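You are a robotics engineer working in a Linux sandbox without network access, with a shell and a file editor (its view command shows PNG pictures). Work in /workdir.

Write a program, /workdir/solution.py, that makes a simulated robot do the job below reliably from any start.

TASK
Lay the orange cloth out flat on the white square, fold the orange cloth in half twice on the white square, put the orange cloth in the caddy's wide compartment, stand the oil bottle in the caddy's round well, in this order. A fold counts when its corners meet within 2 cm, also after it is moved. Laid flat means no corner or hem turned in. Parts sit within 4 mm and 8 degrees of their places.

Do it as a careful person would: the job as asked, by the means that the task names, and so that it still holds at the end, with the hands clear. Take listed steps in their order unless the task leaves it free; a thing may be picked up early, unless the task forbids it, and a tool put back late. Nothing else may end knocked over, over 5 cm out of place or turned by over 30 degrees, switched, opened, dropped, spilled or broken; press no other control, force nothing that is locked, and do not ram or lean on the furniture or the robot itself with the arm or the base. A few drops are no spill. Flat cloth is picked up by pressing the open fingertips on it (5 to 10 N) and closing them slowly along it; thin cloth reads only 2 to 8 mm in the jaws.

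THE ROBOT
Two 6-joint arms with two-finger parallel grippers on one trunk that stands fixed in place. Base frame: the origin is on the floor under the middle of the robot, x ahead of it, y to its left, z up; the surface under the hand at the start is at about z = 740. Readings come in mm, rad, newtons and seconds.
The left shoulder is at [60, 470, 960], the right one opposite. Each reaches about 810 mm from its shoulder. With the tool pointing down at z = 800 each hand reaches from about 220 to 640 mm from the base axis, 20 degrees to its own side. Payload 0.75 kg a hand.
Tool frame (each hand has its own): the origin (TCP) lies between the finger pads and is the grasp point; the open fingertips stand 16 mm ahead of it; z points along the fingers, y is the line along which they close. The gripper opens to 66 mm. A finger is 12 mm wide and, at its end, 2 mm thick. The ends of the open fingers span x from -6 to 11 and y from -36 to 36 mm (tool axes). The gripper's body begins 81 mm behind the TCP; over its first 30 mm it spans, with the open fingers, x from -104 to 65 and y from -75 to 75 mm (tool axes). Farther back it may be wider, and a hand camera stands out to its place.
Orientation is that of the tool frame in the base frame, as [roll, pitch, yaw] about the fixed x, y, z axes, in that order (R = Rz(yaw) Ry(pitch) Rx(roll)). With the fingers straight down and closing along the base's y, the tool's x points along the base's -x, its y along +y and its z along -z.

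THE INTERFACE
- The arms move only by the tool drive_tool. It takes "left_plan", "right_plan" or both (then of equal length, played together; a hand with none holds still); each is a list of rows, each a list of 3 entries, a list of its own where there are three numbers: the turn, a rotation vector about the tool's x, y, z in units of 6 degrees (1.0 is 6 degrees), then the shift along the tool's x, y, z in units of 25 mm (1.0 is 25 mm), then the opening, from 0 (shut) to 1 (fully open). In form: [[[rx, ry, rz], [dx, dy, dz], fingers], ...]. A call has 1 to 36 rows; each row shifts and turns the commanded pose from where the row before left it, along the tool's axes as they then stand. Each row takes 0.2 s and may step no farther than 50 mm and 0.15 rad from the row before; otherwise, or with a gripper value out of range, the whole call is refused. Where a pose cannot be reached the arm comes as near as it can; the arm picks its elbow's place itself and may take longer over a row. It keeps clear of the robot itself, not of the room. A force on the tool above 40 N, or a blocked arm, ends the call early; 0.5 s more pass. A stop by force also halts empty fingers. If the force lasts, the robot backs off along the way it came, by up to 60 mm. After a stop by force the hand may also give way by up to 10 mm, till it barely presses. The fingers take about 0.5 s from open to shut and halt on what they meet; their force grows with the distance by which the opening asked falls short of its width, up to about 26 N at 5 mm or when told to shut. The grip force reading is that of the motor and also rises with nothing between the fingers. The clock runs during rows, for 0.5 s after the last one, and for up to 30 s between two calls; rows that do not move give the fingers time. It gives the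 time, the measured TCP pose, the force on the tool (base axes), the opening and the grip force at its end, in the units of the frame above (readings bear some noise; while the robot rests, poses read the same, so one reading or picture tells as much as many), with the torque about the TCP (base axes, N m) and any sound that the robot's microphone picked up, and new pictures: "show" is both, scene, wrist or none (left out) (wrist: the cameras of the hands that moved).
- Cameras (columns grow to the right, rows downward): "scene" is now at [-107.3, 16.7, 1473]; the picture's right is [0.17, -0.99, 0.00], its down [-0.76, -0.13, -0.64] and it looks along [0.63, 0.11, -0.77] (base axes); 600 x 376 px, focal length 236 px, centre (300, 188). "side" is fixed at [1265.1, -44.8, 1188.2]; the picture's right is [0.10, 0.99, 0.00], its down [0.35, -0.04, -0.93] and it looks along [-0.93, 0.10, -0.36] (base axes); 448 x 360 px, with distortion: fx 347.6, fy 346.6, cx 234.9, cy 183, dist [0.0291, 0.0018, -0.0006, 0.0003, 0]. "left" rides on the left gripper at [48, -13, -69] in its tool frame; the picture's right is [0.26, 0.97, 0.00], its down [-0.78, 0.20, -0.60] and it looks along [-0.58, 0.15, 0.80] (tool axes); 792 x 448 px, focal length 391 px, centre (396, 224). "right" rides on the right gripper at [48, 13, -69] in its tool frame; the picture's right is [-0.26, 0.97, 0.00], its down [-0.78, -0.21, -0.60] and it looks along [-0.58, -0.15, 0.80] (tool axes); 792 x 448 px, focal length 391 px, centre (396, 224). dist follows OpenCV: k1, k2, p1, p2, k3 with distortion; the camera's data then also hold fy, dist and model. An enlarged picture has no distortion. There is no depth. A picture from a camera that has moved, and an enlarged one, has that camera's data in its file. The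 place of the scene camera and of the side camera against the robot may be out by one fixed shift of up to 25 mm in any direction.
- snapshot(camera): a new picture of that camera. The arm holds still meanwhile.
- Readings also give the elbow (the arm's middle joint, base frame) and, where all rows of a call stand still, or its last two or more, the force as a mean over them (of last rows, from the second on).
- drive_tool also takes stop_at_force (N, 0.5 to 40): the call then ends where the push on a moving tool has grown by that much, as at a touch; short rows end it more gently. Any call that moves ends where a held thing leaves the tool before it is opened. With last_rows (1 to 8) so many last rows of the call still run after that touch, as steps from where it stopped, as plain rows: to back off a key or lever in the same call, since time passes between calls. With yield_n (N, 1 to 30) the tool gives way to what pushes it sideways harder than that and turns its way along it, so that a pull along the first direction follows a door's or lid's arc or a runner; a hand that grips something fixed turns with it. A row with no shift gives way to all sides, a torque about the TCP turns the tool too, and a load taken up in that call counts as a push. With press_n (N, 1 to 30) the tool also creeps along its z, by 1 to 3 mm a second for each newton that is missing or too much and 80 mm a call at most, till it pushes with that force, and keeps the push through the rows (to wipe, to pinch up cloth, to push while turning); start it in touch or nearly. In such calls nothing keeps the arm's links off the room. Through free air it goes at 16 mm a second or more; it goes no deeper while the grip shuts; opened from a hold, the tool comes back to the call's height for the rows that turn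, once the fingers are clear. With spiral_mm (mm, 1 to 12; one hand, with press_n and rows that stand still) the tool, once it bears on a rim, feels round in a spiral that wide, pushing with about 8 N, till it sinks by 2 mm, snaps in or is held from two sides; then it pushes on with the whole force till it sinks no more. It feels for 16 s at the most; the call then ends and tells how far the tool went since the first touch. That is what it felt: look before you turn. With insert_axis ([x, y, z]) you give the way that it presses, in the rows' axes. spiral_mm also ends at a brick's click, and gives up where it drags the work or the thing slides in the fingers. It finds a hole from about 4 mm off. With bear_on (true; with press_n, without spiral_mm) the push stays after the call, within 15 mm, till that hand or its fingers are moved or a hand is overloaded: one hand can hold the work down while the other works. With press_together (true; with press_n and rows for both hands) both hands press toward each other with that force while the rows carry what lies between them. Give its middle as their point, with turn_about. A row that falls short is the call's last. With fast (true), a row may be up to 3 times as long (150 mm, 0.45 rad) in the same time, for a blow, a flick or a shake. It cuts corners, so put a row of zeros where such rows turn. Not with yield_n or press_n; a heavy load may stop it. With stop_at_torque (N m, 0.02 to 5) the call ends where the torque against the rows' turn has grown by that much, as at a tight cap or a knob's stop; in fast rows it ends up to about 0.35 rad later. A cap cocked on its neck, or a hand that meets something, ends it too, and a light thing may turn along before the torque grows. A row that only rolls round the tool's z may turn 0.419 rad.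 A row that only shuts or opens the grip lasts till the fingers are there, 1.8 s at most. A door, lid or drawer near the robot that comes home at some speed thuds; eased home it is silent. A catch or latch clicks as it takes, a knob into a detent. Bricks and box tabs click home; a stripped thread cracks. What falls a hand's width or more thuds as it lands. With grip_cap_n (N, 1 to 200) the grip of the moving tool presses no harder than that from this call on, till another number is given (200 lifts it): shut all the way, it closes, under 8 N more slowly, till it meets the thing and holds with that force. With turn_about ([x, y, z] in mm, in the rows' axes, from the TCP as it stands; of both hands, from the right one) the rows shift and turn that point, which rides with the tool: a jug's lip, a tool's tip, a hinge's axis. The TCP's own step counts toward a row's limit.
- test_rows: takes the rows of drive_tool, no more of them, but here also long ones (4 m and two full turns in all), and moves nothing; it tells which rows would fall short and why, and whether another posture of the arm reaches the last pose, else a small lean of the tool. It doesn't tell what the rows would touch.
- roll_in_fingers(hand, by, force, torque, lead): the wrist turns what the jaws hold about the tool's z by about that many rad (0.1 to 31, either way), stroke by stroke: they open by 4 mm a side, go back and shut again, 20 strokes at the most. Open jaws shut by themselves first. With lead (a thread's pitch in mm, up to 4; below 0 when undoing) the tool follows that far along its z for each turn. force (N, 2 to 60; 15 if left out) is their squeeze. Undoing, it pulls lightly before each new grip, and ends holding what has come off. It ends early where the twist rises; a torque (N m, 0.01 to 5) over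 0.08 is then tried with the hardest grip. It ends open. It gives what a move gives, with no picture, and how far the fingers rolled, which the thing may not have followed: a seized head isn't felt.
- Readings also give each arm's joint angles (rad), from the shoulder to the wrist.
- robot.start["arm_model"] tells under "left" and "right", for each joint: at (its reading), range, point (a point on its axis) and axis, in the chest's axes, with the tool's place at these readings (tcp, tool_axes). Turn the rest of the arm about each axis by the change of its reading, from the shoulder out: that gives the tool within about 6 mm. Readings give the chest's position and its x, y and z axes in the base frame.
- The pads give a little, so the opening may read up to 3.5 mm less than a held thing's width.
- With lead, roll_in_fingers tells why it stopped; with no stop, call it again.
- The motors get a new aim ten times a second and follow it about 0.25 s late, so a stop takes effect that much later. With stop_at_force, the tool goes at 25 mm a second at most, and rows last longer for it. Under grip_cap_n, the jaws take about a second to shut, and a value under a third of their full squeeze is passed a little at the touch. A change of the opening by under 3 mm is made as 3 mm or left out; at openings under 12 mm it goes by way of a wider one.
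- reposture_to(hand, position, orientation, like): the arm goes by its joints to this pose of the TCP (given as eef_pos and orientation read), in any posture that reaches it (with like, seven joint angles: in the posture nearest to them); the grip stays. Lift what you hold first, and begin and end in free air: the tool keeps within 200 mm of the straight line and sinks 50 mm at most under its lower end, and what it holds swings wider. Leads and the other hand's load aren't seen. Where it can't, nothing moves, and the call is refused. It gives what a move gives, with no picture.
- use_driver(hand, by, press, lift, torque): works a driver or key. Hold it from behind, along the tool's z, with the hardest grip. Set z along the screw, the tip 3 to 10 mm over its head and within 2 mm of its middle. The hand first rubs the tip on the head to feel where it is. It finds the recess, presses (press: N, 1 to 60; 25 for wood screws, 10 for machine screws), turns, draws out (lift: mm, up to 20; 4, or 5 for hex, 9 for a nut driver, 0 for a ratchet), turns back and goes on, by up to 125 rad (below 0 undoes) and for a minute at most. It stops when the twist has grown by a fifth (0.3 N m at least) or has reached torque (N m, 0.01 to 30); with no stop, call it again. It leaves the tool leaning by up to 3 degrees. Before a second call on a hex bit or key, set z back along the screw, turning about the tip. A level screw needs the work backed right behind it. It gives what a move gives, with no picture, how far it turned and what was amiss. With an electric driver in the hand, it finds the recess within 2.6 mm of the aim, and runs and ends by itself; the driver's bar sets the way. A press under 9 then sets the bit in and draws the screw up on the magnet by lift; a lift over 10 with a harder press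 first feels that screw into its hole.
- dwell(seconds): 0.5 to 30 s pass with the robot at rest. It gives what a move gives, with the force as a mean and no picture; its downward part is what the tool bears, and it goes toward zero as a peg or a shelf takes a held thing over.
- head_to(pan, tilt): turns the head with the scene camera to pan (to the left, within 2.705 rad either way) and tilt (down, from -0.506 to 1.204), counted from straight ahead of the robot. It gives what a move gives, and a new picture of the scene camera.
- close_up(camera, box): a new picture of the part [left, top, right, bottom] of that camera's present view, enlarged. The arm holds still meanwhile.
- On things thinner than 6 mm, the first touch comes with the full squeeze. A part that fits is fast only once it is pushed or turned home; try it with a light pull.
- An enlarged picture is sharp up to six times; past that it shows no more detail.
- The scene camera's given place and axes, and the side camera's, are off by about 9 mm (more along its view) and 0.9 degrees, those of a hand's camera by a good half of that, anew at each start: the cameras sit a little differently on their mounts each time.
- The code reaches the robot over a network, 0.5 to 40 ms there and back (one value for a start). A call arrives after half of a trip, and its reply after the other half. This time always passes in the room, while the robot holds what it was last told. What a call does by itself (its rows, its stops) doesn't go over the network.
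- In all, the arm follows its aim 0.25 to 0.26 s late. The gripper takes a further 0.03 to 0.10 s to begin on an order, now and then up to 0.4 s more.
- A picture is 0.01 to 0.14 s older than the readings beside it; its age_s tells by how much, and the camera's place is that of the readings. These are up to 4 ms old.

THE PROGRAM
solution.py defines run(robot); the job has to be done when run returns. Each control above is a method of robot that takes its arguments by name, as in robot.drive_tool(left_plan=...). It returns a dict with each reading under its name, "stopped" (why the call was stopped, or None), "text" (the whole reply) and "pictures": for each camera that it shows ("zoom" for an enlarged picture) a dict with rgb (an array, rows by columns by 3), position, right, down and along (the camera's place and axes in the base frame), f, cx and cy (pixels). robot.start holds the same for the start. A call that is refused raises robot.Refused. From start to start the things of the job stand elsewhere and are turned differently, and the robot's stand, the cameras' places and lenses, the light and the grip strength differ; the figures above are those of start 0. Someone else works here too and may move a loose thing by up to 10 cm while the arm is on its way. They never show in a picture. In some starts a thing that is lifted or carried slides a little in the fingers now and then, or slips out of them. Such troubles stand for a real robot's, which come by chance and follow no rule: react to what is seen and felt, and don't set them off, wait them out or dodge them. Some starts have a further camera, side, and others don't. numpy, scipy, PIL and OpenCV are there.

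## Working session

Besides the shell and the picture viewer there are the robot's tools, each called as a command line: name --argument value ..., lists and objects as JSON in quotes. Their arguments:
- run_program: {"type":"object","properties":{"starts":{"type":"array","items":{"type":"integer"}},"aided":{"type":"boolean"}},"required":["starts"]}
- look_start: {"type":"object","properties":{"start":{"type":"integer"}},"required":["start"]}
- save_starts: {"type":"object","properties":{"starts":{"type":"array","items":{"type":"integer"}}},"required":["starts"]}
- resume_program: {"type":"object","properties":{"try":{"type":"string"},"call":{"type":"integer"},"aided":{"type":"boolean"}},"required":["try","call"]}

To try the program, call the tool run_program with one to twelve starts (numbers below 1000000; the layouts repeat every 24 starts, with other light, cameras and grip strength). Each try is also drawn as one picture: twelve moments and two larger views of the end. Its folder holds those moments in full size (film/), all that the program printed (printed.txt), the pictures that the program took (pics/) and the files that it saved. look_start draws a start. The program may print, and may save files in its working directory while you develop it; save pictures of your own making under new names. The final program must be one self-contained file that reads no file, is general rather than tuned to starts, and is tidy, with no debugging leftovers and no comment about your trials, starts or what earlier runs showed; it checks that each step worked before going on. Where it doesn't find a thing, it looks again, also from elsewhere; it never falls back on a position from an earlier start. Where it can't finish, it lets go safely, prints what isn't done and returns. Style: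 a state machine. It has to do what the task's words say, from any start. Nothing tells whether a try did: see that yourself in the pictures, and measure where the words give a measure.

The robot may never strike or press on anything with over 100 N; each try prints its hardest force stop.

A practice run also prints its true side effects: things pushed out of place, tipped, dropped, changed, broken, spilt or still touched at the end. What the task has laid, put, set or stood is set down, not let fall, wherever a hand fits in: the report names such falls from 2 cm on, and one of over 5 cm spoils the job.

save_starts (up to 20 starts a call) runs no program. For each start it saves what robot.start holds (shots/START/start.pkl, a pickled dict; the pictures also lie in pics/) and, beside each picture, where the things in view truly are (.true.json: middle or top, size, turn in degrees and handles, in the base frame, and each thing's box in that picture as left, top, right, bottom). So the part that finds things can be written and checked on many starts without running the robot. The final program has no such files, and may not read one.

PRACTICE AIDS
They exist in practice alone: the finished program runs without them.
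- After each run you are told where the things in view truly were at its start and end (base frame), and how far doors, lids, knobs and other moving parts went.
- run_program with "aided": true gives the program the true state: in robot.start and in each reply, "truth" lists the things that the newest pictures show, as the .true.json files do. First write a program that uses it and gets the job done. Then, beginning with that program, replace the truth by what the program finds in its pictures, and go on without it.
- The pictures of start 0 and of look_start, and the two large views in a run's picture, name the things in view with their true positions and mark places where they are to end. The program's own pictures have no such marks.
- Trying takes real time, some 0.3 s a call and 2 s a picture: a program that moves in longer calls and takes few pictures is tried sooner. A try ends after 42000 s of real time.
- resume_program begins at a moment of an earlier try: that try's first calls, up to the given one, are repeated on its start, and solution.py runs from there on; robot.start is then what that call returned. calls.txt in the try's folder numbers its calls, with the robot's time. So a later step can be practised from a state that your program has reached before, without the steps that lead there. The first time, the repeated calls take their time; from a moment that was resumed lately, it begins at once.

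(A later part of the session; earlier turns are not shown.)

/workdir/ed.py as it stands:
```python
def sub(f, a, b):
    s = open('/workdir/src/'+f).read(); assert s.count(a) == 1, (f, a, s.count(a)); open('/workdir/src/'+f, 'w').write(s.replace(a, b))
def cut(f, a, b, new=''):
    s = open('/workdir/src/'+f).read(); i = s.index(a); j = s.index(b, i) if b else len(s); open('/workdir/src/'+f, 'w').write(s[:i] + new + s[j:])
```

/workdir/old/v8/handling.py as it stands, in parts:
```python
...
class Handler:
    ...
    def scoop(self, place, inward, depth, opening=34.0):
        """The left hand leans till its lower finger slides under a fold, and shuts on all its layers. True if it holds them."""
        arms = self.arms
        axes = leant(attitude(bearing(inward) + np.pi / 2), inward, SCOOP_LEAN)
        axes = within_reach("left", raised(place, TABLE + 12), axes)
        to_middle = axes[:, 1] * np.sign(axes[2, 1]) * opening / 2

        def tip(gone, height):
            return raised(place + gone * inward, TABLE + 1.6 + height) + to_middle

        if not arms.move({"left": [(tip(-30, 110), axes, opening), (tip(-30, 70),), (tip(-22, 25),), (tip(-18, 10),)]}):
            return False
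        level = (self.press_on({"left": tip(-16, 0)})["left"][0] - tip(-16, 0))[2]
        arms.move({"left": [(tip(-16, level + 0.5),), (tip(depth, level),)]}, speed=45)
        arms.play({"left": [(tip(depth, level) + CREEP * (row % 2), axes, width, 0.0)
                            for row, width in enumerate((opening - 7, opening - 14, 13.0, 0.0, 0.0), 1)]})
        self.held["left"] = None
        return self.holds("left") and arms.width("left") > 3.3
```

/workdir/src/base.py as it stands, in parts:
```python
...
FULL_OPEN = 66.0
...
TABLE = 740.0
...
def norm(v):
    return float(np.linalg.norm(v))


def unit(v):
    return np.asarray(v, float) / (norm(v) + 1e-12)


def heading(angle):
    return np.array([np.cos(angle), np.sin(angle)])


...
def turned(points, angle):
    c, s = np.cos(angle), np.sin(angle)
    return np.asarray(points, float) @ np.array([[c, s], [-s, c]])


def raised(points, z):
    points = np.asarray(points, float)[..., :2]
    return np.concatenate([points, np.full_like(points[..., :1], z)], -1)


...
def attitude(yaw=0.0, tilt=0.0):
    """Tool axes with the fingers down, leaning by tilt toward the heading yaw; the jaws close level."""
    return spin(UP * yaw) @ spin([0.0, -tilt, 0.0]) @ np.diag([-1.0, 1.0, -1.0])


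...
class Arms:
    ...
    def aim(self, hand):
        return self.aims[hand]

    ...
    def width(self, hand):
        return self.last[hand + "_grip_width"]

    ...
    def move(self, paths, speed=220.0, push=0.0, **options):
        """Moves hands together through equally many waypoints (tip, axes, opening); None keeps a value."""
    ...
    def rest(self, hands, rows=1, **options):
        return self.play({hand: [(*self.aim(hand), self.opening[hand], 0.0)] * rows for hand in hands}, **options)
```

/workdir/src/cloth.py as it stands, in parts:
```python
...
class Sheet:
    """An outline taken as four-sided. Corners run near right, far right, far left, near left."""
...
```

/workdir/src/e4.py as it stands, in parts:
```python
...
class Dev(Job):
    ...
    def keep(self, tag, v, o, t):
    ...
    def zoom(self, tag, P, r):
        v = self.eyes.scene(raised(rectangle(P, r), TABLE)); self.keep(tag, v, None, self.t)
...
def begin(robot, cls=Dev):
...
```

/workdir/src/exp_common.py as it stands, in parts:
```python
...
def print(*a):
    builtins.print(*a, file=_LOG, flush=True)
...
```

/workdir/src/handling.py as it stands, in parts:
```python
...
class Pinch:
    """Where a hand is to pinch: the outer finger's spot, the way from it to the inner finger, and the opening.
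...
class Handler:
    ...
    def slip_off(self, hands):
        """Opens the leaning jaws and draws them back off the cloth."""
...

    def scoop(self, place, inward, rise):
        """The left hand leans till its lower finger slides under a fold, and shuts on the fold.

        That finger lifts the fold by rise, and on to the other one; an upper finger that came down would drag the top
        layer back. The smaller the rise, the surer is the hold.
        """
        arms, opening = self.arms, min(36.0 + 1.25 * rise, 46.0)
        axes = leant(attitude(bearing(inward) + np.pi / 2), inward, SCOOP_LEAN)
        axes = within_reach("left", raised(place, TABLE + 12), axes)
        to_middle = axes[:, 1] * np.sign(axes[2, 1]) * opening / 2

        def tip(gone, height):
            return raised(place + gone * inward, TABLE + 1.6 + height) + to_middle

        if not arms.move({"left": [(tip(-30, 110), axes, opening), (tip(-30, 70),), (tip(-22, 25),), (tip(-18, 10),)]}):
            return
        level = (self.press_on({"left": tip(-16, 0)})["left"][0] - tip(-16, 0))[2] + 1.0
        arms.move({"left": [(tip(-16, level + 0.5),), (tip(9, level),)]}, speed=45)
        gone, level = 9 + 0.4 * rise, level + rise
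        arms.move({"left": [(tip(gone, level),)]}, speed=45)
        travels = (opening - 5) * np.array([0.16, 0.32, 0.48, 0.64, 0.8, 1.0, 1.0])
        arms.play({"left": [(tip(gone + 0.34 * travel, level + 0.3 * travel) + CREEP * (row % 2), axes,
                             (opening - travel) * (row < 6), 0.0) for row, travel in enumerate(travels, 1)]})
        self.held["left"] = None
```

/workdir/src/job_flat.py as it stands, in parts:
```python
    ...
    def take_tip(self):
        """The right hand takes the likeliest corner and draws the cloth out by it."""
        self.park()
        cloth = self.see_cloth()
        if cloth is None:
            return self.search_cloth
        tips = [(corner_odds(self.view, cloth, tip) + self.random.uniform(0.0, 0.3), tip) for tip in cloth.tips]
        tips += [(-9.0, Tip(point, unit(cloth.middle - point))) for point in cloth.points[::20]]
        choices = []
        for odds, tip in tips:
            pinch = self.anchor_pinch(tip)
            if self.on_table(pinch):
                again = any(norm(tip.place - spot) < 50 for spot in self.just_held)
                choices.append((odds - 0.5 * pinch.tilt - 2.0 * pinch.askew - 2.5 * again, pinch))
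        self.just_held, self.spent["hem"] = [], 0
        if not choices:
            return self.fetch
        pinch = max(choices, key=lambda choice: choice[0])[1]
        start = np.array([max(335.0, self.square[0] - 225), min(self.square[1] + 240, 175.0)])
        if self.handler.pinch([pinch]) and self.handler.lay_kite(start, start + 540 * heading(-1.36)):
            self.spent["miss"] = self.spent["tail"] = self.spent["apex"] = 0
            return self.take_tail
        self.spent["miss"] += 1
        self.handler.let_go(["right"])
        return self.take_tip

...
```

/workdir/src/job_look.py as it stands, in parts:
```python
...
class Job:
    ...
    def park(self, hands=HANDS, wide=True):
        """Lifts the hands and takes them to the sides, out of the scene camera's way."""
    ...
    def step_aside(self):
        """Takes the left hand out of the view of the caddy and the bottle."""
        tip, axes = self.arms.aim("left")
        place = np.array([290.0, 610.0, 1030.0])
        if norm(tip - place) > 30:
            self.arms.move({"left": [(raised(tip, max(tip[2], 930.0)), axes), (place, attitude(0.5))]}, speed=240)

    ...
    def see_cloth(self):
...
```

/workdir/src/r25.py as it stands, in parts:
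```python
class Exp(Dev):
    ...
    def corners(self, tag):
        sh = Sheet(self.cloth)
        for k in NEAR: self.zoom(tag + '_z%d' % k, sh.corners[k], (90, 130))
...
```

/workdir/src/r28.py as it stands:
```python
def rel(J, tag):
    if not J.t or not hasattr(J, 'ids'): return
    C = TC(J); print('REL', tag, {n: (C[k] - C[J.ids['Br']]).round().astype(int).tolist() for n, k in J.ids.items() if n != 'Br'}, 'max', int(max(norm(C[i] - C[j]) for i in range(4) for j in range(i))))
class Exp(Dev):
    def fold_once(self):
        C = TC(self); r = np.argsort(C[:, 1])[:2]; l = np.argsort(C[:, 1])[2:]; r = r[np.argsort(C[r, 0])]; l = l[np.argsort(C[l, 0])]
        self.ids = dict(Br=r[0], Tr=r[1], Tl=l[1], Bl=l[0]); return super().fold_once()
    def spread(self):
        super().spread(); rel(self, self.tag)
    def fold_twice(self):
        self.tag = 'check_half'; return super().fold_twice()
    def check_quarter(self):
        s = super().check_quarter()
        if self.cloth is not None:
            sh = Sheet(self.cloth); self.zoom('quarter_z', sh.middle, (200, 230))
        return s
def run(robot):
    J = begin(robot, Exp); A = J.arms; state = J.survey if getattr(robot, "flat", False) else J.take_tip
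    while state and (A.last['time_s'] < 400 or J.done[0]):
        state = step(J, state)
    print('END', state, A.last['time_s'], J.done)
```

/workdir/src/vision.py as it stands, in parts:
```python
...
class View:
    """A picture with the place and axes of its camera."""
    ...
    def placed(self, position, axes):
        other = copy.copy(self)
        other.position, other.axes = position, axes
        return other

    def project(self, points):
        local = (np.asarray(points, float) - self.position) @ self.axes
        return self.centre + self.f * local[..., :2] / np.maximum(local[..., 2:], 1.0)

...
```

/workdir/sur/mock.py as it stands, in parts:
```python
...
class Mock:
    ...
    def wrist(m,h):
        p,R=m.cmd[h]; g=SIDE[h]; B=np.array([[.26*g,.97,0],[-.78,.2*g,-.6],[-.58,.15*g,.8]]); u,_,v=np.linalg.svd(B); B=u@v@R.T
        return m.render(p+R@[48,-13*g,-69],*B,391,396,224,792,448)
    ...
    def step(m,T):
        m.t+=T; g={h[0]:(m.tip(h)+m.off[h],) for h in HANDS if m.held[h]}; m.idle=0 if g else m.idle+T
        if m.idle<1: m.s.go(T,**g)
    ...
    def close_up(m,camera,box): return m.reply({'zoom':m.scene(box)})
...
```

```bash
cd /workdir; sed -n 135,231p src/vision.py; for f in base cloth handling job_flat job_fold job_look; do diff old/v12/$f.py src/$f.py | cut -c1-170; done; cat build.sh final.sh; cat sur/mock.py | head -60
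```

```text
            return None
    return np.array(corners)


def robust_fit(misfit, spread, start=None, scales=(20.0, 3.0, 0.7)):
    """Least squares that shrugs off stray points; spread is how far each unknown is expected to stray."""
    x = np.zeros(len(spread)) if start is None else start
    for scale in scales:
        def residuals(x):
            off = misfit(x)
            return np.concatenate([np.sign(off) * scale * np.sqrt(np.log1p((off / scale) ** 2)), x / spread])
        x = optimize.least_squares(residuals, x, x_scale=spread, method="lm", max_nfev=25 * len(x), ftol=1e-4).x
    return x


class Eyes:
    """Takes pictures and gives them the true places of their cameras."""

    CAMERA_SPREAD = np.array([12.0, 12.0, 16.0, 0.015, 0.015, 0.015])
    ARM_SPREAD = np.array([0.02, 0.008, 0.008, 0.06, 0.03, 0.05, 5.0, 5.0, 5.0, 0.01, 0.01, 0.01])

    def __init__(self, robot, arms):
        self.robot, self.arms = robot, arms
        self.whole = None
        self.mount = {hand: np.zeros(6) for hand in HANDS}

    def turn_head(self, pan, tilt):
        self.arms.last = self.robot.head_to(pan=pan, tilt=tilt)
        self.whole = View(self.arms.last["pictures"]["scene"])

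    def scene(self, points):
        """A close-up of the scene camera that takes in these points."""
        pixels = self.whole.project(points)
        low = np.clip(np.floor(pixels.min(0)), 0, self.whole.size - 20)
        high = np.clip(np.ceil(pixels.max(0)), low + 20, self.whole.size)
        reply = self.robot.close_up(camera="scene", box=[int(v) for v in (*low, *high)])
        return View(reply["pictures"]["zoom"]).placed(self.whole.position, self.whole.axes)

    def raw_wrist(self, hand):
        """The hand's picture of the last call, with the camera's place in the tool frame and the read pose."""
        view = View(self.arms.last["pictures"][hand])
        tip, axes = self.arms.reading(hand)
        local = view.placed(axes.T @ (view.position - tip), axes.T @ view.axes)
        return local, (tip, axes), joint_lines(hand, tip, axes)

    @staticmethod
    def mounted(local, mount):
        return local.placed(local.position + mount[:3], spin(mount[3:]) @ local.axes)

    def true_wrist(self, shot, errors):
        local, pose, lines = shot
        local = self.mounted(local, errors[6:])
        tip, axes = displaced(lines, errors[:6], *pose)
        return local.placed(tip + axes @ local.position, axes @ local.axes)

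    def wrist(self, hand):
        return self.true_wrist(self.raw_wrist(hand), np.concatenate([self.arms.offsets[hand], self.mount[hand]]))

    def calibrate(self, middle, scene, shots):
        """Fits the square's place, the joints' offsets and the cameras' mounts to the square's rim.

        Gives the square's middle, or None if the pictures don't agree.
        """
        fingers = {hand: finger_corners([shot[0] for shot in shots[hand]]) for hand in HANDS}
        spread = np.concatenate([[100.0, 100.0, 0.1], self.CAMERA_SPREAD, self.ARM_SPREAD, self.ARM_SPREAD])

        def unpack(x):
            errors = dict(zip(HANDS, (x[9:21], x[21:33])))
            views = [scene.placed(scene.position + x[3:6], spin(x[6:9]) @ scene.axes)]
            views += [self.true_wrist(shot, errors[hand]) for hand in HANDS for shot in shots[hand]]
            return middle + x[:2], x[2], errors, views

        def misfit(x):
            centre, yaw, errors, views = unpack(x)
            parts = [rim_misfit(view, rim, centre, yaw) * (2.0 if view is views[0] else 0.4)
                     for view, rim in zip(views, rims)]
            for hand in HANDS:
                if fingers[hand] is not None:
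                    seen = self.mounted(shots[hand][0][0], errors[hand][6:]).project(FINGER_CORNERS)
                    parts.append(np.repeat((seen - fingers[hand]).ravel() * 0.15, 16))
            return np.concatenate(parts)

        x = np.zeros(len(spread))
        for slack, scales in ((90.0, (20.0, 3.0)), (25.0, (3.0, 0.7))):
            centre, _, _, views = unpack(x)
            rims = [square_rim(view, centre, slack) for view in views]
            x = robust_fit(misfit, spread, x, scales)
        centre, yaw, errors, views = unpack(x)
        fits = [len(rim) > 40 and np.median(np.abs(rim_misfit(view, rim, centre, yaw))) < 2.0
                for view, rim in zip(views, rims)]
        good = [sum(fits[1:1 + len(shots["left"])]), sum(fits[1 + len(shots["left"]):])]
        if not fits[0] or min(good) < 3:
            return None
        self.whole = self.whole.placed(views[0].position, views[0].axes)
        for hand in HANDS:
            self.arms.offsets[hand], self.mount[hand] = errors[hand][:6], errors[hand][6:]
        return centre
6a7
> import itertools
81a82,96
>     def whole_hems(self):
>         """Pairs of square tips that face each other a side's length apart, the best first.
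> 
>         Seen from the second tip toward the first, the cloth lies on the right.
>         """
>         hems = []
>         for left, right in itertools.permutations(self.tips, 2):
>             line = left.place - right.place
>             slants = [wrapped(bearing(tip.inward) - bearing(line) + angle) for tip, angle in ((left, 0.75 * np.pi), (right, 0.25 * np.pi))]
>             flaw = max(abs(norm(line) - CLOTH + 4) / 30, *np.abs(slants) / 0.4, *(2 - 2 * tip.cornerness for tip in (left, right)),
>                        *(abs(tip.angle - np.pi / 2) / 0.45 for tip in (left, right)))
>             if flaw < 1:
>                 hems.append((flaw, left, right))
>         return [hem[1:] for hem in sorted(hems, key=lambda hem: hem[0])]
> 
123c138
<         self.place, self.inward, self.angle = place, inward, angle
---
>         self.place, self.inward, self.angle, self.runs = place, inward, angle, runs
96c96
<             pinch = Pinch.at_tip("right", tip, opening=30.0 + 8.0 * min(self.spent["miss"], 2))
---
>             pinch = self.anchor_pinch(tip)
111a112,114
>     def anchor_pinch(self, tip):
>         return Pinch.at_tip("right", tip, opening=30.0 + 8.0 * min(self.spent["miss"], 2))
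> 
149a153,169
>     def free_hem(self):
>         """Pinches for the two corners of a whole hem that faces the robot, well away from the held tip; or None."""
>         for left, right in self.cloth.whole_hems():
>             pinches = [Pinch.at_tip("left", left, right.place), Pinch.at_tip("right", right, left.place)]
>             if (0.3 < bearing(left.place - right.place) < 2.0 and norm(right.place - self.arms.pose("right")[0][:2]) > 150
>                     and all(map(self.on_table, pinches))):
>                 return pinches
>         return None
> 
>     def take_free_hem(self):
>         self.handler.let_go(["right"])
>         if not self.handler.pinch(self.hem):
>             self.handler.let_go(HANDS)
>             return self.survey
>         self.wear = self.wear.mean() + np.array([1, 1, 0, 1])
>         return self.lay_away
> 
151c171,174
<         """The left hand takes the hem near the far end; stretched between the hands, the cloth hangs as a triangle."""
---
>         """The left hand takes the hem near the far end; stretched between the hands, the cloth hangs in two flaps.
> 
>         Taken by its near hem, it is laid down with the larger flap underneath, whose corners then lie flat.
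>         """
154a178,180
>         self.hem = self.free_hem()
>         if self.hem:
>             return self.take_free_hem
160c186
<             steps = int(np.clip(cloth.edge_from(index, way)[2] - 26, 46, 80) / Outline.STEP)
---
>             steps = int(np.clip(cloth.edge_from(index, way)[2] - 20, 76, 96) / Outline.STEP)
164,166c190,192
<             if self.on_table(pinch) and spread > 0.4:
<                 choices.append((min(spread, 0.75) + steps / 100 - 0.2 * pinch.tilt, pinch))
<         if not choices or reaches.max() < 352 - 14 * min(self.spent["short"], 3):
---
>             if self.on_table(pinch) and spread > 0.3:
>                 choices.append((min(spread, 0.6) + 0.25 * (way > 0) - 0.2 * pinch.tilt, pinch))
>         if not choices or reaches.max() < 340 - 12 * min(self.spent["short"], 3):
174,175c200,201
<         start = np.array([max(275.0, self.square[0] - 275), min(self.square[1] + 185, 175.0) - span / 2])
<         if not self.handler.lay(start, start + [335, 0], 240.0, span):
---
>         start = np.array([max(275.0, self.square[0] - 275), min(self.square[1] + 120, 150.0) - span / 2])
>         if not self.handler.lay(start, start + [335, 0], 248.0, span):
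186a213,215
>         self.hem = self.free_hem()
>         if self.hem:
>             return self.take_free_hem
28c28
<         self.just_held, self.flaps, self.cuts = [], [], None
---
>         self.just_held, self.flaps, self.cuts, self.hem = [], [], None, None
#!/bin/sh
cd /workdir; cat src/base.py src/vision.py src/cloth.py src/things.py src/handling.py src/grip.py src/job_look.py src/job_flat.py src/job_fold.py src/job_bottle.py src/exp_common.py src/e4.py "$@" > solution.py; python3 -m py_compile solution.py
#!/bin/sh
cd /workdir; cat src/base.py src/vision.py src/cloth.py src/things.py src/handling.py src/grip.py src/job_look.py src/job_flat.py src/job_fold.py src/job_bottle.py src/main.py > solution.py; python3 -m py_compile solution.py
# local mock of the robot interface (my own stand-in physics), for smoke tests only
import sys, os; sys.path.insert(0,'/workdir/sur')
from rec import *
Z=np.array([0,0,740.])
class Refused(Exception): pass
class Mock:
    Refused=Refused
    def __init__(m,seed,S=None,flat=False):
        rng=m.rng=np.random.default_rng(seed); m.S=np.array(S or [(450,60),(500,10),(500,110),(400,10),(600,10),(500,-90),(550,60)][seed%7],float)
        s=m.s=Sim(tc=.01,n=14,young=3e3,visc=1.5,mu=.8,mut=.8)
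        if not flat: heap(s,rng)
        to=m.S if flat else np.array([m.S[0]-40,m.S[1]-370]); s.d.qpos.reshape(-1,3)[:,:2]+=(to-s.P[:,:2].mean(0))/1000; mujoco.mj_forward(s.m,s.d)
        m.t=0; m.idle=0; m.cmd={h:(np.array([300+rng.uniform(0,30),SIDE[h]*200,1050.]),attitude()) for h in HANDS}; m.w={h:66. for h in HANDS}; m.held={h:False for h in HANDS}; m.open={h:[] for h in HANDS}
        m.pan,m.tilt=0,.85; m.start=m.reply({'scene':m.scene()}); m.calls=0
    def scene(m,box=(0,0,600,376)):
        t=m.tilt; l,tp,r,b=box; k=min(600/(r-l),376/(b-tp)); W,H=int((r-l)*k),int((b-tp)*k)
        return m.render(np.array([-107,0,1473.]),np.array([0,-1,0.]),np.array([-np.sin(t),0,-np.cos(t)]),np.array([np.cos(t),0,-np.sin(t)]),236*k,(300-l)*k,(188-tp)*k,W,H)
    def wrist(m,h):
        p,R=m.cmd[h]; g=SIDE[h]; B=np.array([[.26*g,.97,0],[-.78,.2*g,-.6],[-.58,.15*g,.8]]); u,_,v=np.linalg.svd(B); B=u@v@R.T
        return m.render(p+R@[48,-13*g,-69],*B,391,396,224,792,448)
    def render(m,pos,right,down,along,f,cx,cy,W,H):
        B=np.array([right,down,along]); im=np.full((H,W,3),120,np.uint8)
        def poly(P,c,n=1):
            P=np.concatenate([np.linspace(a,b,n,endpoint=False) for a,b in zip(P,np.roll(P,-1,0))]) if n>1 else P
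            Q=(P-pos)@B.T; Q=Q[Q[:,2]>15]
            if len(Q)>2: cv2.fillConvexPoly(im,cv2.convexHull(((Q[:,:2]/Q[:,2:]*f+[cx-.5,cy-.5])*8).astype(np.int32)),c,cv2.LINE_AA,3)
        poly(raised(rectangle(m.S+[30,60],(760,1300)),740),(160,135,110),30); poly(raised(rectangle(m.S,380),740),(195,195,195),30)
        P=m.s.P+Z; T=P[m.s.tri]; n=np.cross(T[:,1]-T[:,0],T[:,2]-T[:,0]); n=np.abs(n[:,2])/np.linalg.norm(n,axis=1)
        for k in np.argsort(-np.linalg.norm(T.mean(1)-pos,axis=1)): poly(T[k],(np.array([175,115,50])*(.75+.25*n[k])).tolist())
        poly(raised(rectangle(np.array([50,0.]),(244,1200)),833),(60,60,70),30)
        return dict(rgb=im,position=pos,right=right,down=down,along=along,f=f,cx=cx,cy=cy)
    def reply(m,pics=None,text=''):
        r=dict(time_s=m.t,stopped=None,text=text,pictures=pics or {})
        for h in HANDS:
            p,R=m.cmd[h]; p=p+max(0,740.5+9*norm(R[:2,2])-(p+16*R[:,2])[2])*UP
            r.update({h+'_eef_pos':p.tolist(),h+'_orientation':Rotation.from_matrix(R).as_euler('xyz').tolist(),h+'_contact_force':[0,0,0],h+'_grip_width':max(m.w[h],2.*m.held[h]),h+'_grip_force':0,h+'_joint angles':[0]*7})
        r['truth']=[dict(name='orange cloth',own_corners=(m.s.corners()+Z).round().tolist(),lies_open=round(outline(m.s).area/9e4,2) if pics else 0,top_z=round(m.s.P[:,2].max()+740)),dict(name='white square',top=[*m.S,740])]
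        return r
    def tip(m,h): p,R=m.cmd[h]; t=p+16*R[:,2]-Z; t[2]=max(t[2],1); return t
    def step(m,T):
        m.t+=T; g={h[0]:(m.tip(h)+m.off[h],) for h in HANDS if m.held[h]}; m.idle=0 if g else m.idle+T
        if m.idle<1: m.s.go(T,**g)
    off={}
    def drive_tool(m,left_plan=None,right_plan=None,show=None,fast=False,**o):
        plans={h:p for h,p in (('left',left_plan),('right',right_plan)) if p is not None}; n={len(p) for p in plans.values()}; text=''; m.calls+=1
        assert len(n)==1 and 1<=min(n)<=36
        for k in range(min(n)):
            for h,p in plans.items():
                r,d,f=p[k]; r=np.radians(6)*np.array(r); d=25*np.array(d); assert 0<=f<=1 and norm(r)<=.15*(1+2*fast) and norm(d)<=50*(1+2*fast)
                P,R=m.cmd[h]; P,R=P+R@d,R@spin(r); tip=P+16*R[:,2]
                if extension(h,tip,R)>596: text='out of reach'; print('MOCK out of reach',h,tip.round()); break
                if abs(wrist_bend(h,tip,R))<.12: print('MOCK singular',h,tip.round())
                m.cmd[h]=(P,R); w=f*66
                if w>12: m.open[h]=(m.open[h]+[(m.tip(h),w)] if w<m.w[h] else [(m.tip(h),w)])[-5:]
                if w<8 and m.w[h]>=8:
                    c,ww=m.open[h][0] if m.open[h] else (m.tip(h),20); q=(m.s.P-raised(c,m.tip(h)[2]))@R; cost=np.maximum(np.abs(q[:,0])/13,np.abs(q[:,1])/(ww/2+5))+(q[:,2]>14)*9+(q[:,2]<-60)*9
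                    idx=np.flatnonzero(cost<max(1,min(cost.min()+.01,1.4)))
                    if len(idx):
                        m.s.grab(h[0],idx); m.held[h]=True; m.off[h]=2*UP; E=m.s.e0+'lr'.index(h[0])*m.s.n**2+idx; m.s.m.eq_data[E,3:6]*=.5
                if w>=8 and m.held[h]: m.s.drop(h[0]); m.held[h]=False
```

```bash
cd /workdir; mkdir -p old/v13; for f in old/v12/*.py; do cp src/$(basename $f) old/v13/; cp $f src/; done
python3 - <<'E'
from ed import *
sub('handling.py','def scoop(self, place, inward, rise):','def scoop(self, place, inward, rise, depth=9.0):')
sub('handling.py','(tip(9, level),)]}, speed=45)','(tip(depth, level),)]}, speed=45)')
sub('handling.py','gone, level = 9 + 0.4 * rise','gone, level = depth + 0.4 * rise')
sub('job_flat.py','''        pinch = max(choices, key=lambda choice: choice[0])[1]
        start = np.array([max(335.0''','''        return self.draw_out(max(choices, key=lambda choice: choice[0])[1])

    def draw_out(self, pinch):
        start = np.array([max(335.0''')
E
cat > src/r43.py <<'E'
class Exp4(Exp):
    looked = False; folds = 0
    def corner_views(self, tag, K, poses):
        A = self.arms
        for n, (yaw, tilt, back, h) in enumerate(poses):
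            tip = raised(K - back * heading(yaw), TABLE + h); now = A.aim('right')[0]
            A.move({'right': ([(raised(tip, TABLE + 110), attitude(yaw, tilt), FULL_OPEN)] if n == 0 else [(raised((tip + now) / 2, TABLE + 45),)]) + [(tip, attitude(yaw, tilt), FULL_OPEN)]})
            A.rest(['right'], show='wrist'); v = self.eyes.wrist('right'); u = v.project(raised(K, TABLE + 5)); r = v.f * 50 / norm(raised(K, TABLE) - v.position)
            box = np.r_[np.clip(u - [r * 1.3, r * .85], 0, v.size - 30), np.clip(u + [r * 1.3, r * .6], 30, v.size)]
            z = View(self.robot.close_up(camera='right', box=[int(b) for b in box])['pictures']['zoom']).placed(v.position, v.axes)
            self.keep(f'{tag}{n}', z, None, self.t)
    def fold_once(self):
        self.looked = False; self.folds += 1; return super().fold_once()
    def check_quarter(self):
        s = super().check_quarter()
        if not self.looked and self.cloth is not None:
            self.looked = True; K = Sheet(self.cloth).corners[1]
            self.zoom('corner_top', K + [-15, 15], (110, 170))
            self.corner_views('corner_w', K, ((1.57, 0.0, 55, 25), (1.57, 0.45, 60, 17), (2.1, 0.3, 60, 20), (1.0, 0.3, 60, 20)))
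            self.park(['right'])
        return s
    def take_spine(self):
        if self.arms.last['time_s'] > 400 or self.spent['spine']: return super().take_spine()
        for depth in ((9, 14, 19), (14, 19, 9), (19, 14, 9))[(self.var + self.folds) % 3][:2]:
            c = Sheet(self.cloth).corners
            self.handler.scoop(c[2:].mean(0), turned(unit(c[2] - c[3]), -np.pi / 2), 12, depth)
            print('SCOOP depth', depth, 'w', self.arms.width('left')); self.handler.slip_off(['left']); self.step_aside(); self.tag = 'check_scooped'; self.see_cloth()
        return self.shake_out
    def shake_out(self):
        self.done = [False] * 4; sh = Sheet(self.cloth); self.spent['lay'] = self.spent['short'] = 0
        return self.draw_out(Pinch('right', sh.corners[1] + 30 * sh.inward[1], sh.inward[1], 30.0))
def run(robot):
    J = begin(robot, Exp4); A = J.arms; state = J.survey if getattr(robot, "flat", False) else J.take_tip
    while state and (A.last['time_s'] < 600 or J.done[0]) and not J.done[2] and J.spent['spine'] < 4:
        state = step(J, state)
    print('END', state, A.last['time_s'], J.done)
E
./build.sh src/r28.py src/r43.py && timeout 280 python3 sur/mock.py 3 flat 2>&1 | tail -5; grep '^##\|SCOOP\|CUT' sur/out3/log.txt | head -30 | tr '\n' ';'
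```

```text
## find_square 0 call 2;## survey 1.9 call 4;## smooth_corners 3.800000000000001 call 7;## survey 10.0 call 11;## fold_once 11.699999999999996 call 14;## fold_twice 26.299999999999958 call 23;## pat_corner 37.6 call 28;## check_quarter 51.80000000000016 call 36;## take_spine 65.70000000000029 call 53;SCOOP depth 9 w 2.0;SCOOP depth 14 w 2.0;## shake_out 95.1000000000006 call 71;## take_tail 109.90000000000077 call 78;## drop_anchor 109.90000000000077 call 80;## take_tip 111.8000000000008 call 81;## take_tail 130.30000000000086 call 91;## drop_anchor 130.30000000000086 call 93;## take_tip 132.20000000000078 call 94;## take_tail 148.70000000000005 call 104;## take_apex 164.19999999999936 call 114;## lay_toward 171.59999999999906 call 120;## survey 200.79999999999757 call 127;## take_hem 204.69999999999737 call 130;## lay_toward 209.99999999999716 call 133;## survey 219.9999999999967 call 138;## take_hem 223.8999999999965 call 141;## lay_away 229.79999999999626 call 144;## survey 241.19999999999573 call 149;## take_hem 245.4999999999955 call 152;## lay_away 252.3999999999952 call 155;
```

run_program --starts '[60,61,62,63,64,65,66,67,68,69,70,71]' --aided true

```text
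start 60: the program ran to its end; ended at 593 s after 384 calls; force stops 0; side effects: ck cloth is still touched; picture: runs/061_start60/film.png
truly, at the start (base frame, mm): orange cloth middle [587.0, -316.0, 760.0], its own corners [[632.0, -327.0, 741.0], [594.0, -217.0, 741.0], [642.0, -306.0, 763.0], [489.0, -402.0, 741.0]], 22% lying open; white square top [600.0, 10.0, 740.0], turned -90.0 degrees; caddy's wide compartment top [575.0, 340.0, 746.0], turned -90.0 degrees; brown oil bottle middle [567.0, 529.0, 797.0], turned -84.0 degrees
truly, at the end (base frame, mm): orange cloth middle [497.0, -48.0, 751.0], its own corners [[571.0, -119.0, 745.0], [569.0, -114.0, 742.0], [564.0, -120.0, 749.0], [549.0, -107.0, 745.0]], 22% lying open; white square top [600.0, 10.0, 740.0], turned -90.0 degrees; caddy's wide compartment top [575.0, 340.0, 746.0], turned -90.0 degrees; brown oil bottle middle [567.0, 529.0, 797.0], turned -84.0 degrees; wooden care caddy middle [600.0, 340.0, 760.0], turned -90.0 degrees

start 61: the program ran to its end; ended at 453 s after 297 calls; force stops 0; side effects: none; picture: runs/061_start61/film.png
truly, at the start (base frame, mm): orange cloth middle [493.0, -355.0, 760.0], its own corners [[526.0, -351.0, 741.0], [468.0, -251.0, 741.0], [531.0, -281.0, 757.0], [457.0, -427.0, 773.0]], 24% lying open; white square top [550.0, 10.0, 740.0], turned -90.0 degrees; caddy's wide compartment top [525.0, 340.0, 746.0], turned -90.0 degrees; brown oil bottle middle [532.0, 502.0, 797.0], turned -74.0 degrees
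truly, at the end (base frame, mm): orange cloth middle [516.0, 348.0, 750.0], its own corners [[591.0, 275.0, 760.0], [581.0, 275.0, 747.0], [581.0, 274.0, 751.0], [589.0, 272.0, 752.0]], 27% lying open; white square top [550.0, 10.0, 740.0], turned -90.0 degrees; caddy's wide compartment top [525.0, 340.0, 746.0], turned -90.0 degrees; brown oil bottle middle [532.0, 502.0, 797.0], turned -74.0 degrees

start 62: the program ran to its end; ended at 678 s after 430 calls; force stops 0; side effects: none; picture: runs/061_start62/film.png
truly, at the start (base frame, mm): orange cloth middle [504.0, -298.0, 760.0], its own corners [[549.0, -288.0, 741.0], [474.0, -231.0, 741.0], [510.0, -263.0, 827.0], [447.0, -435.0, 742.0]], 25% lying open; white square top [500.0, 10.0, 740.0], turned -90.0 degrees; caddy's wide compartment top [475.0, 340.0, 746.0], turned -90.0 degrees; brown oil bottle middle [491.0, 498.0, 797.0], turned -75.0 degrees; wooden care caddy middle [500.0, 340.0, 760.0], turned -90.0 degrees
truly, at the end (base frame, mm): orange cloth middle [465.0, 342.0, 751.0], its own corners [[539.0, 258.0, 747.0], [516.0, 256.0, 747.0], [550.0, 291.0, 756.0], [545.0, 283.0, 747.0]], 28% lying open; white square top [500.0, 10.0, 740.0], turned -90.0 degrees; caddy's wide compartment top [475.0, 340.0, 746.0], turned -90.0 degrees; brown oil bottle middle [491.0, 498.0, 797.0], turned -75.0 degrees

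start 63: the program ran to its end; ended at 471 s after 300 calls; force stops 0; side effects: none; picture: runs/061_start63/film.png
truly, at the start (base frame, mm): orange cloth middle [441.0, -340.0, 759.0], its own corners [[483.0, -342.0, 741.0], [428.0, -242.0, 741.0], [504.0, -328.0, 779.0], [363.0, -446.0, 741.0]], 21% lying open; white square top [400.0, 10.0, 740.0], turned -90.0 degrees; caddy's wide compartment top [375.0, 340.0, 746.0], turned -90.0 degrees; brown oil bottle middle [386.0, 507.0, 797.0], turned -117.0 degrees; wooden care caddy middle [400.0, 340.0, 760.0], turned -90.0 degrees
truly, at the end (base frame, mm): orange cloth middle [372.0, 354.0, 750.0], its own corners [[449.0, 283.0, 751.0], [446.0, 282.0, 753.0], [447.0, 284.0, 754.0], [444.0, 285.0, 747.0]], 27% lying open; white square top [400.0, 10.0, 740.0], turned -90.0 degrees; caddy's wide compartment top [375.0, 340.0, 746.0], turned -90.0 degrees; brown oil bottle middle [386.0, 507.0, 797.0], turned -117.0 degrees; wooden care caddy middle [400.0, 340.0, 760.0], turned -90.0 degrees

start 64: the program ran to its end; ended at 541 s after 332 calls; force stops 0; side effects: none; picture: runs/061_start64/film.png
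truly, at the start (base frame, mm): orange cloth middle [589.0, -334.0, 760.0], its own corners [[631.0, -364.0, 741.0], [603.0, -247.0, 741.0], [615.0, -323.0, 783.0], [540.0, -448.0, 741.0]], 23% lying open; white square top [550.0, 60.0, 740.0], turned -90.0 degrees; caddy's wide compartment top [525.0, 390.0, 746.0], turned -90.0 degrees; brown oil bottle middle [527.0, 564.0, 797.0], turned -109.0 degrees; wooden care caddy middle [550.0, 390.0, 760.0], turned -90.0 degrees
truly, at the end (base frame, mm): orange cloth middle [518.0, 397.0, 750.0], its own corners [[593.0, 327.0, 762.0], [591.0, 329.0, 747.0], [592.0, 324.0, 748.0], [592.0, 326.0, 760.0]], 26% lying open; white square top [550.0, 60.0, 740.0], turned -90.0 degrees; caddy's wide compartment top [525.0, 390.0, 746.0], turned -90.0 degrees; brown oil bottle middle [527.0, 564.0, 797.0], turned -109.0 degrees

start 65: the program ran to its end; ended at 439 s after 281 calls; force stops 0; side effects: none; picture: runs/061_start65/film.png
truly, at the start (base frame, mm): orange cloth middle [538.0, -324.0, 764.0], its own corners [[587.0, -335.0, 741.0], [550.0, -237.0, 742.0], [578.0, -316.0, 785.0], [541.0, -432.0, 741.0]], 20% lying open; white square top [500.0, 10.0, 740.0], turned -90.0 degrees; caddy's wide compartment top [475.0, 340.0, 746.0], turned -90.0 degrees; brown oil bottle middle [453.0, 524.0, 797.0], turned -104.0 degrees; wooden care caddy middle [500.0, 340.0, 760.0], turned -90.0 degrees
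truly, at the end (base frame, mm): orange cloth middle [467.0, 357.0, 750.0], its own corners [[541.0, 285.0, 760.0], [547.0, 287.0, 749.0], [542.0, 289.0, 747.0], [541.0, 295.0, 759.0]], 26% lying open; white square top [500.0, 10.0, 740.0], turned -90.0 degrees; caddy's wide compartment top [475.0, 340.0, 746.0], turned -90.0 degrees; brown oil bottle middle [453.0, 524.0, 797.0], turned -104.0 degrees

start 66: the program ran to its end; ended at 476 s after 311 calls; force stops 0; side effects: none; picture: runs/061_start66/film.png
truly, at the start (base frame, mm): orange cloth middle [565.0, -333.0, 758.0], its own corners [[610.0, -333.0, 741.0], [553.0, -245.0, 741.0], [634.0, -325.0, 766.0], [493.0, -448.0, 741.0]], 23% lying open; white square top [600.0, 10.0, 740.0], turned -90.0 degrees; caddy's wide compartment top [575.0, 340.0, 746.0], turned -90.0 degrees; brown oil bottle middle [567.0, 513.0, 797.0], turned -103.0 degrees
truly, at the end (base frame, mm): orange cloth middle [570.0, 358.0, 751.0], its own corners [[642.0, 279.0, 748.0], [643.0, 307.0, 762.0], [639.0, 282.0, 757.0], [649.0, 286.0, 748.0]], 27% lying open; white square top [600.0, 10.0, 740.0], turned -90.0 degrees; caddy's wide compartment top [575.0, 340.0, 746.0], turned -90.0 degrees; brown oil bottle middle [567.0, 513.0, 797.0], turned -103.0 degrees

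start 67: the program ran to its end; ended at 493 s after 326 calls; force stops 0; side effects: none; picture: runs/061_start67/film.png
truly, at the start (base frame, mm): orange cloth middle [531.0, -297.0, 762.0], its own corners [[578.0, -291.0, 741.0], [515.0, -211.0, 741.0], [569.0, -253.0, 747.0], [507.0, -415.0, 741.0]], 23% lying open; white square top [500.0, 10.0, 740.0], turned -90.0 degrees; caddy's wide compartment top [475.0, 340.0, 746.0], turned -90.0 degrees; brown oil bottle middle [505.0, 516.0, 797.0], turned -98.0 degrees
truly, at the end (base frame, mm): orange cloth middle [466.0, 357.0, 750.0], its own corners [[546.0, 294.0, 758.0], [542.0, 292.0, 749.0], [546.0, 290.0, 751.0], [545.0, 294.0, 752.0]], 26% lying open; white square top [500.0, 10.0, 740.0], turned -90.0 degrees; caddy's wide compartment top [475.0, 340.0, 746.0], turned -90.0 degrees; brown oil bottle middle [505.0, 516.0, 797.0], turned -98.0 degrees

start 68: the program ran to its end; ended at 456 s after 273 calls; force stops 0; side effects: none; picture: runs/061_start68/film.png
truly, at the start (base frame, mm): orange cloth middle [537.0, -344.0, 764.0], its own corners [[583.0, -349.0, 741.0], [553.0, -247.0, 741.0], [600.0, -309.0, 781.0], [504.0, -446.0, 741.0]], 20% lying open; white square top [550.0, 60.0, 740.0], turned -90.0 degrees; caddy's wide compartment top [525.0, 390.0, 746.0], turned -90.0 degrees; brown oil bottle middle [501.0, 539.0, 797.0], turned -88.0 degrees
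truly, at the end (base frame, mm): orange cloth middle [525.0, 400.0, 750.0], its own corners [[606.0, 336.0, 747.0], [596.0, 348.0, 756.0], [601.0, 326.0, 755.0], [607.0, 336.0, 754.0]], 26% lying open; white square top [550.0, 60.0, 740.0], turned -90.0 degrees; caddy's wide compartment top [525.0, 390.0, 746.0], turned -90.0 degrees; brown oil bottle middle [501.0, 539.0, 797.0], turned -88.0 degrees

start 69: the program ran to its end; ended at 628 s after 403 calls; force stops 0; side effects: none; picture: runs/061_start69/film.png
truly, at the start (base frame, mm): orange cloth middle [429.0, -349.0, 761.0], its own corners [[471.0, -359.0, 741.0], [425.0, -254.0, 741.0], [488.0, -318.0, 756.0], [384.0, -457.0, 743.0]], 19% lying open; white square top [400.0, 10.0, 740.0], turned -90.0 degrees; caddy's wide compartment top [375.0, 340.0, 746.0], turned -90.0 degrees; brown oil bottle middle [368.0, 504.0, 797.0], turned -94.0 degrees; wooden care caddy middle [400.0, 340.0, 760.0], turned -90.0 degrees
truly, at the end (base frame, mm): orange cloth middle [370.0, 348.0, 750.0], its own corners [[437.0, 273.0, 760.0], [429.0, 265.0, 752.0], [437.0, 273.0, 754.0], [436.0, 272.0, 753.0]], 27% lying open; white square top [400.0, 10.0, 740.0], turned -90.0 degrees; caddy's wide compartment top [375.0, 340.0, 746.0], turned -90.0 degrees; brown oil bottle middle [368.0, 504.0, 797.0], turned -94.0 degrees; wooden care caddy middle [400.0, 340.0, 760.0], turned -90.0 degrees

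start 70: the program ran to its end; ended at 563 s after 349 calls; force stops 0; side effects: none; picture: runs/061_start70/film.png
truly, at the start (base frame, mm): orange cloth middle [500.0, -410.0, 763.0], its own corners [[546.0, -429.0, 741.0], [493.0, -331.0, 741.0], [545.0, -390.0, 782.0], [485.0, -514.0, 741.0]], 20% lying open; white square top [500.0, 10.0, 740.0], turned -90.0 degrees; caddy's wide compartment top [475.0, 340.0, 746.0], turned -90.0 degrees; brown oil bottle middle [510.0, 513.0, 797.0], turned -81.0 degrees; wooden care caddy middle [500.0, 340.0, 760.0], turned -90.0 degrees
truly, at the end (base frame, mm): orange cloth middle [388.0, -48.0, 746.0], its own corners [[462.0, -123.0, 741.0], [464.0, -111.0, 751.0], [437.0, -137.0, 741.0], [429.0, -128.0, 752.0]], 27% lying open; white square top [500.0, 10.0, 740.0], turned -90.0 degrees; caddy's wide compartment top [475.0, 340.0, 746.0], turned -90.0 degrees; brown oil bottle middle [510.0, 513.0, 797.0], turned -81.0 degrees; wooden care caddy middle [500.0, 340.0, 760.0], turned -90.0 degrees

start 71: the program ran to its end; ended at 662 s after 436 calls; force stops 0; side effects: none; picture: runs/061_start71/film.png
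truly, at the start (base frame, mm): orange cloth middle [555.0, -325.0, 757.0], its own corners [[602.0, -327.0, 741.0], [532.0, -243.0, 741.0], [492.0, -267.0, 744.0], [532.0, -482.0, 741.0]], 27% lying open; white square top [600.0, 10.0, 740.0], turned -90.0 degrees; caddy's wide compartment top [575.0, 340.0, 746.0], turned -90.0 degrees; brown oil bottle middle [586.0, 497.0, 797.0], turned -94.0 degrees
truly, at the end (base frame, mm): orange cloth middle [484.0, -42.0, 745.0], its own corners [[528.0, -137.0, 741.0], [547.0, -120.0, 749.0], [555.0, -114.0, 750.0], [548.0, -101.0, 743.0]], 27% lying open; white square top [600.0, 10.0, 740.0], turned -90.0 degrees; caddy's wide compartment top [575.0, 340.0, 746.0], turned -90.0 degrees; brown oil bottle middle [586.0, 497.0, 797.0], turned -94.0 degrees; wooden care caddy middle [600.0, 340.0, 760.0], turned -90.0 degrees
```

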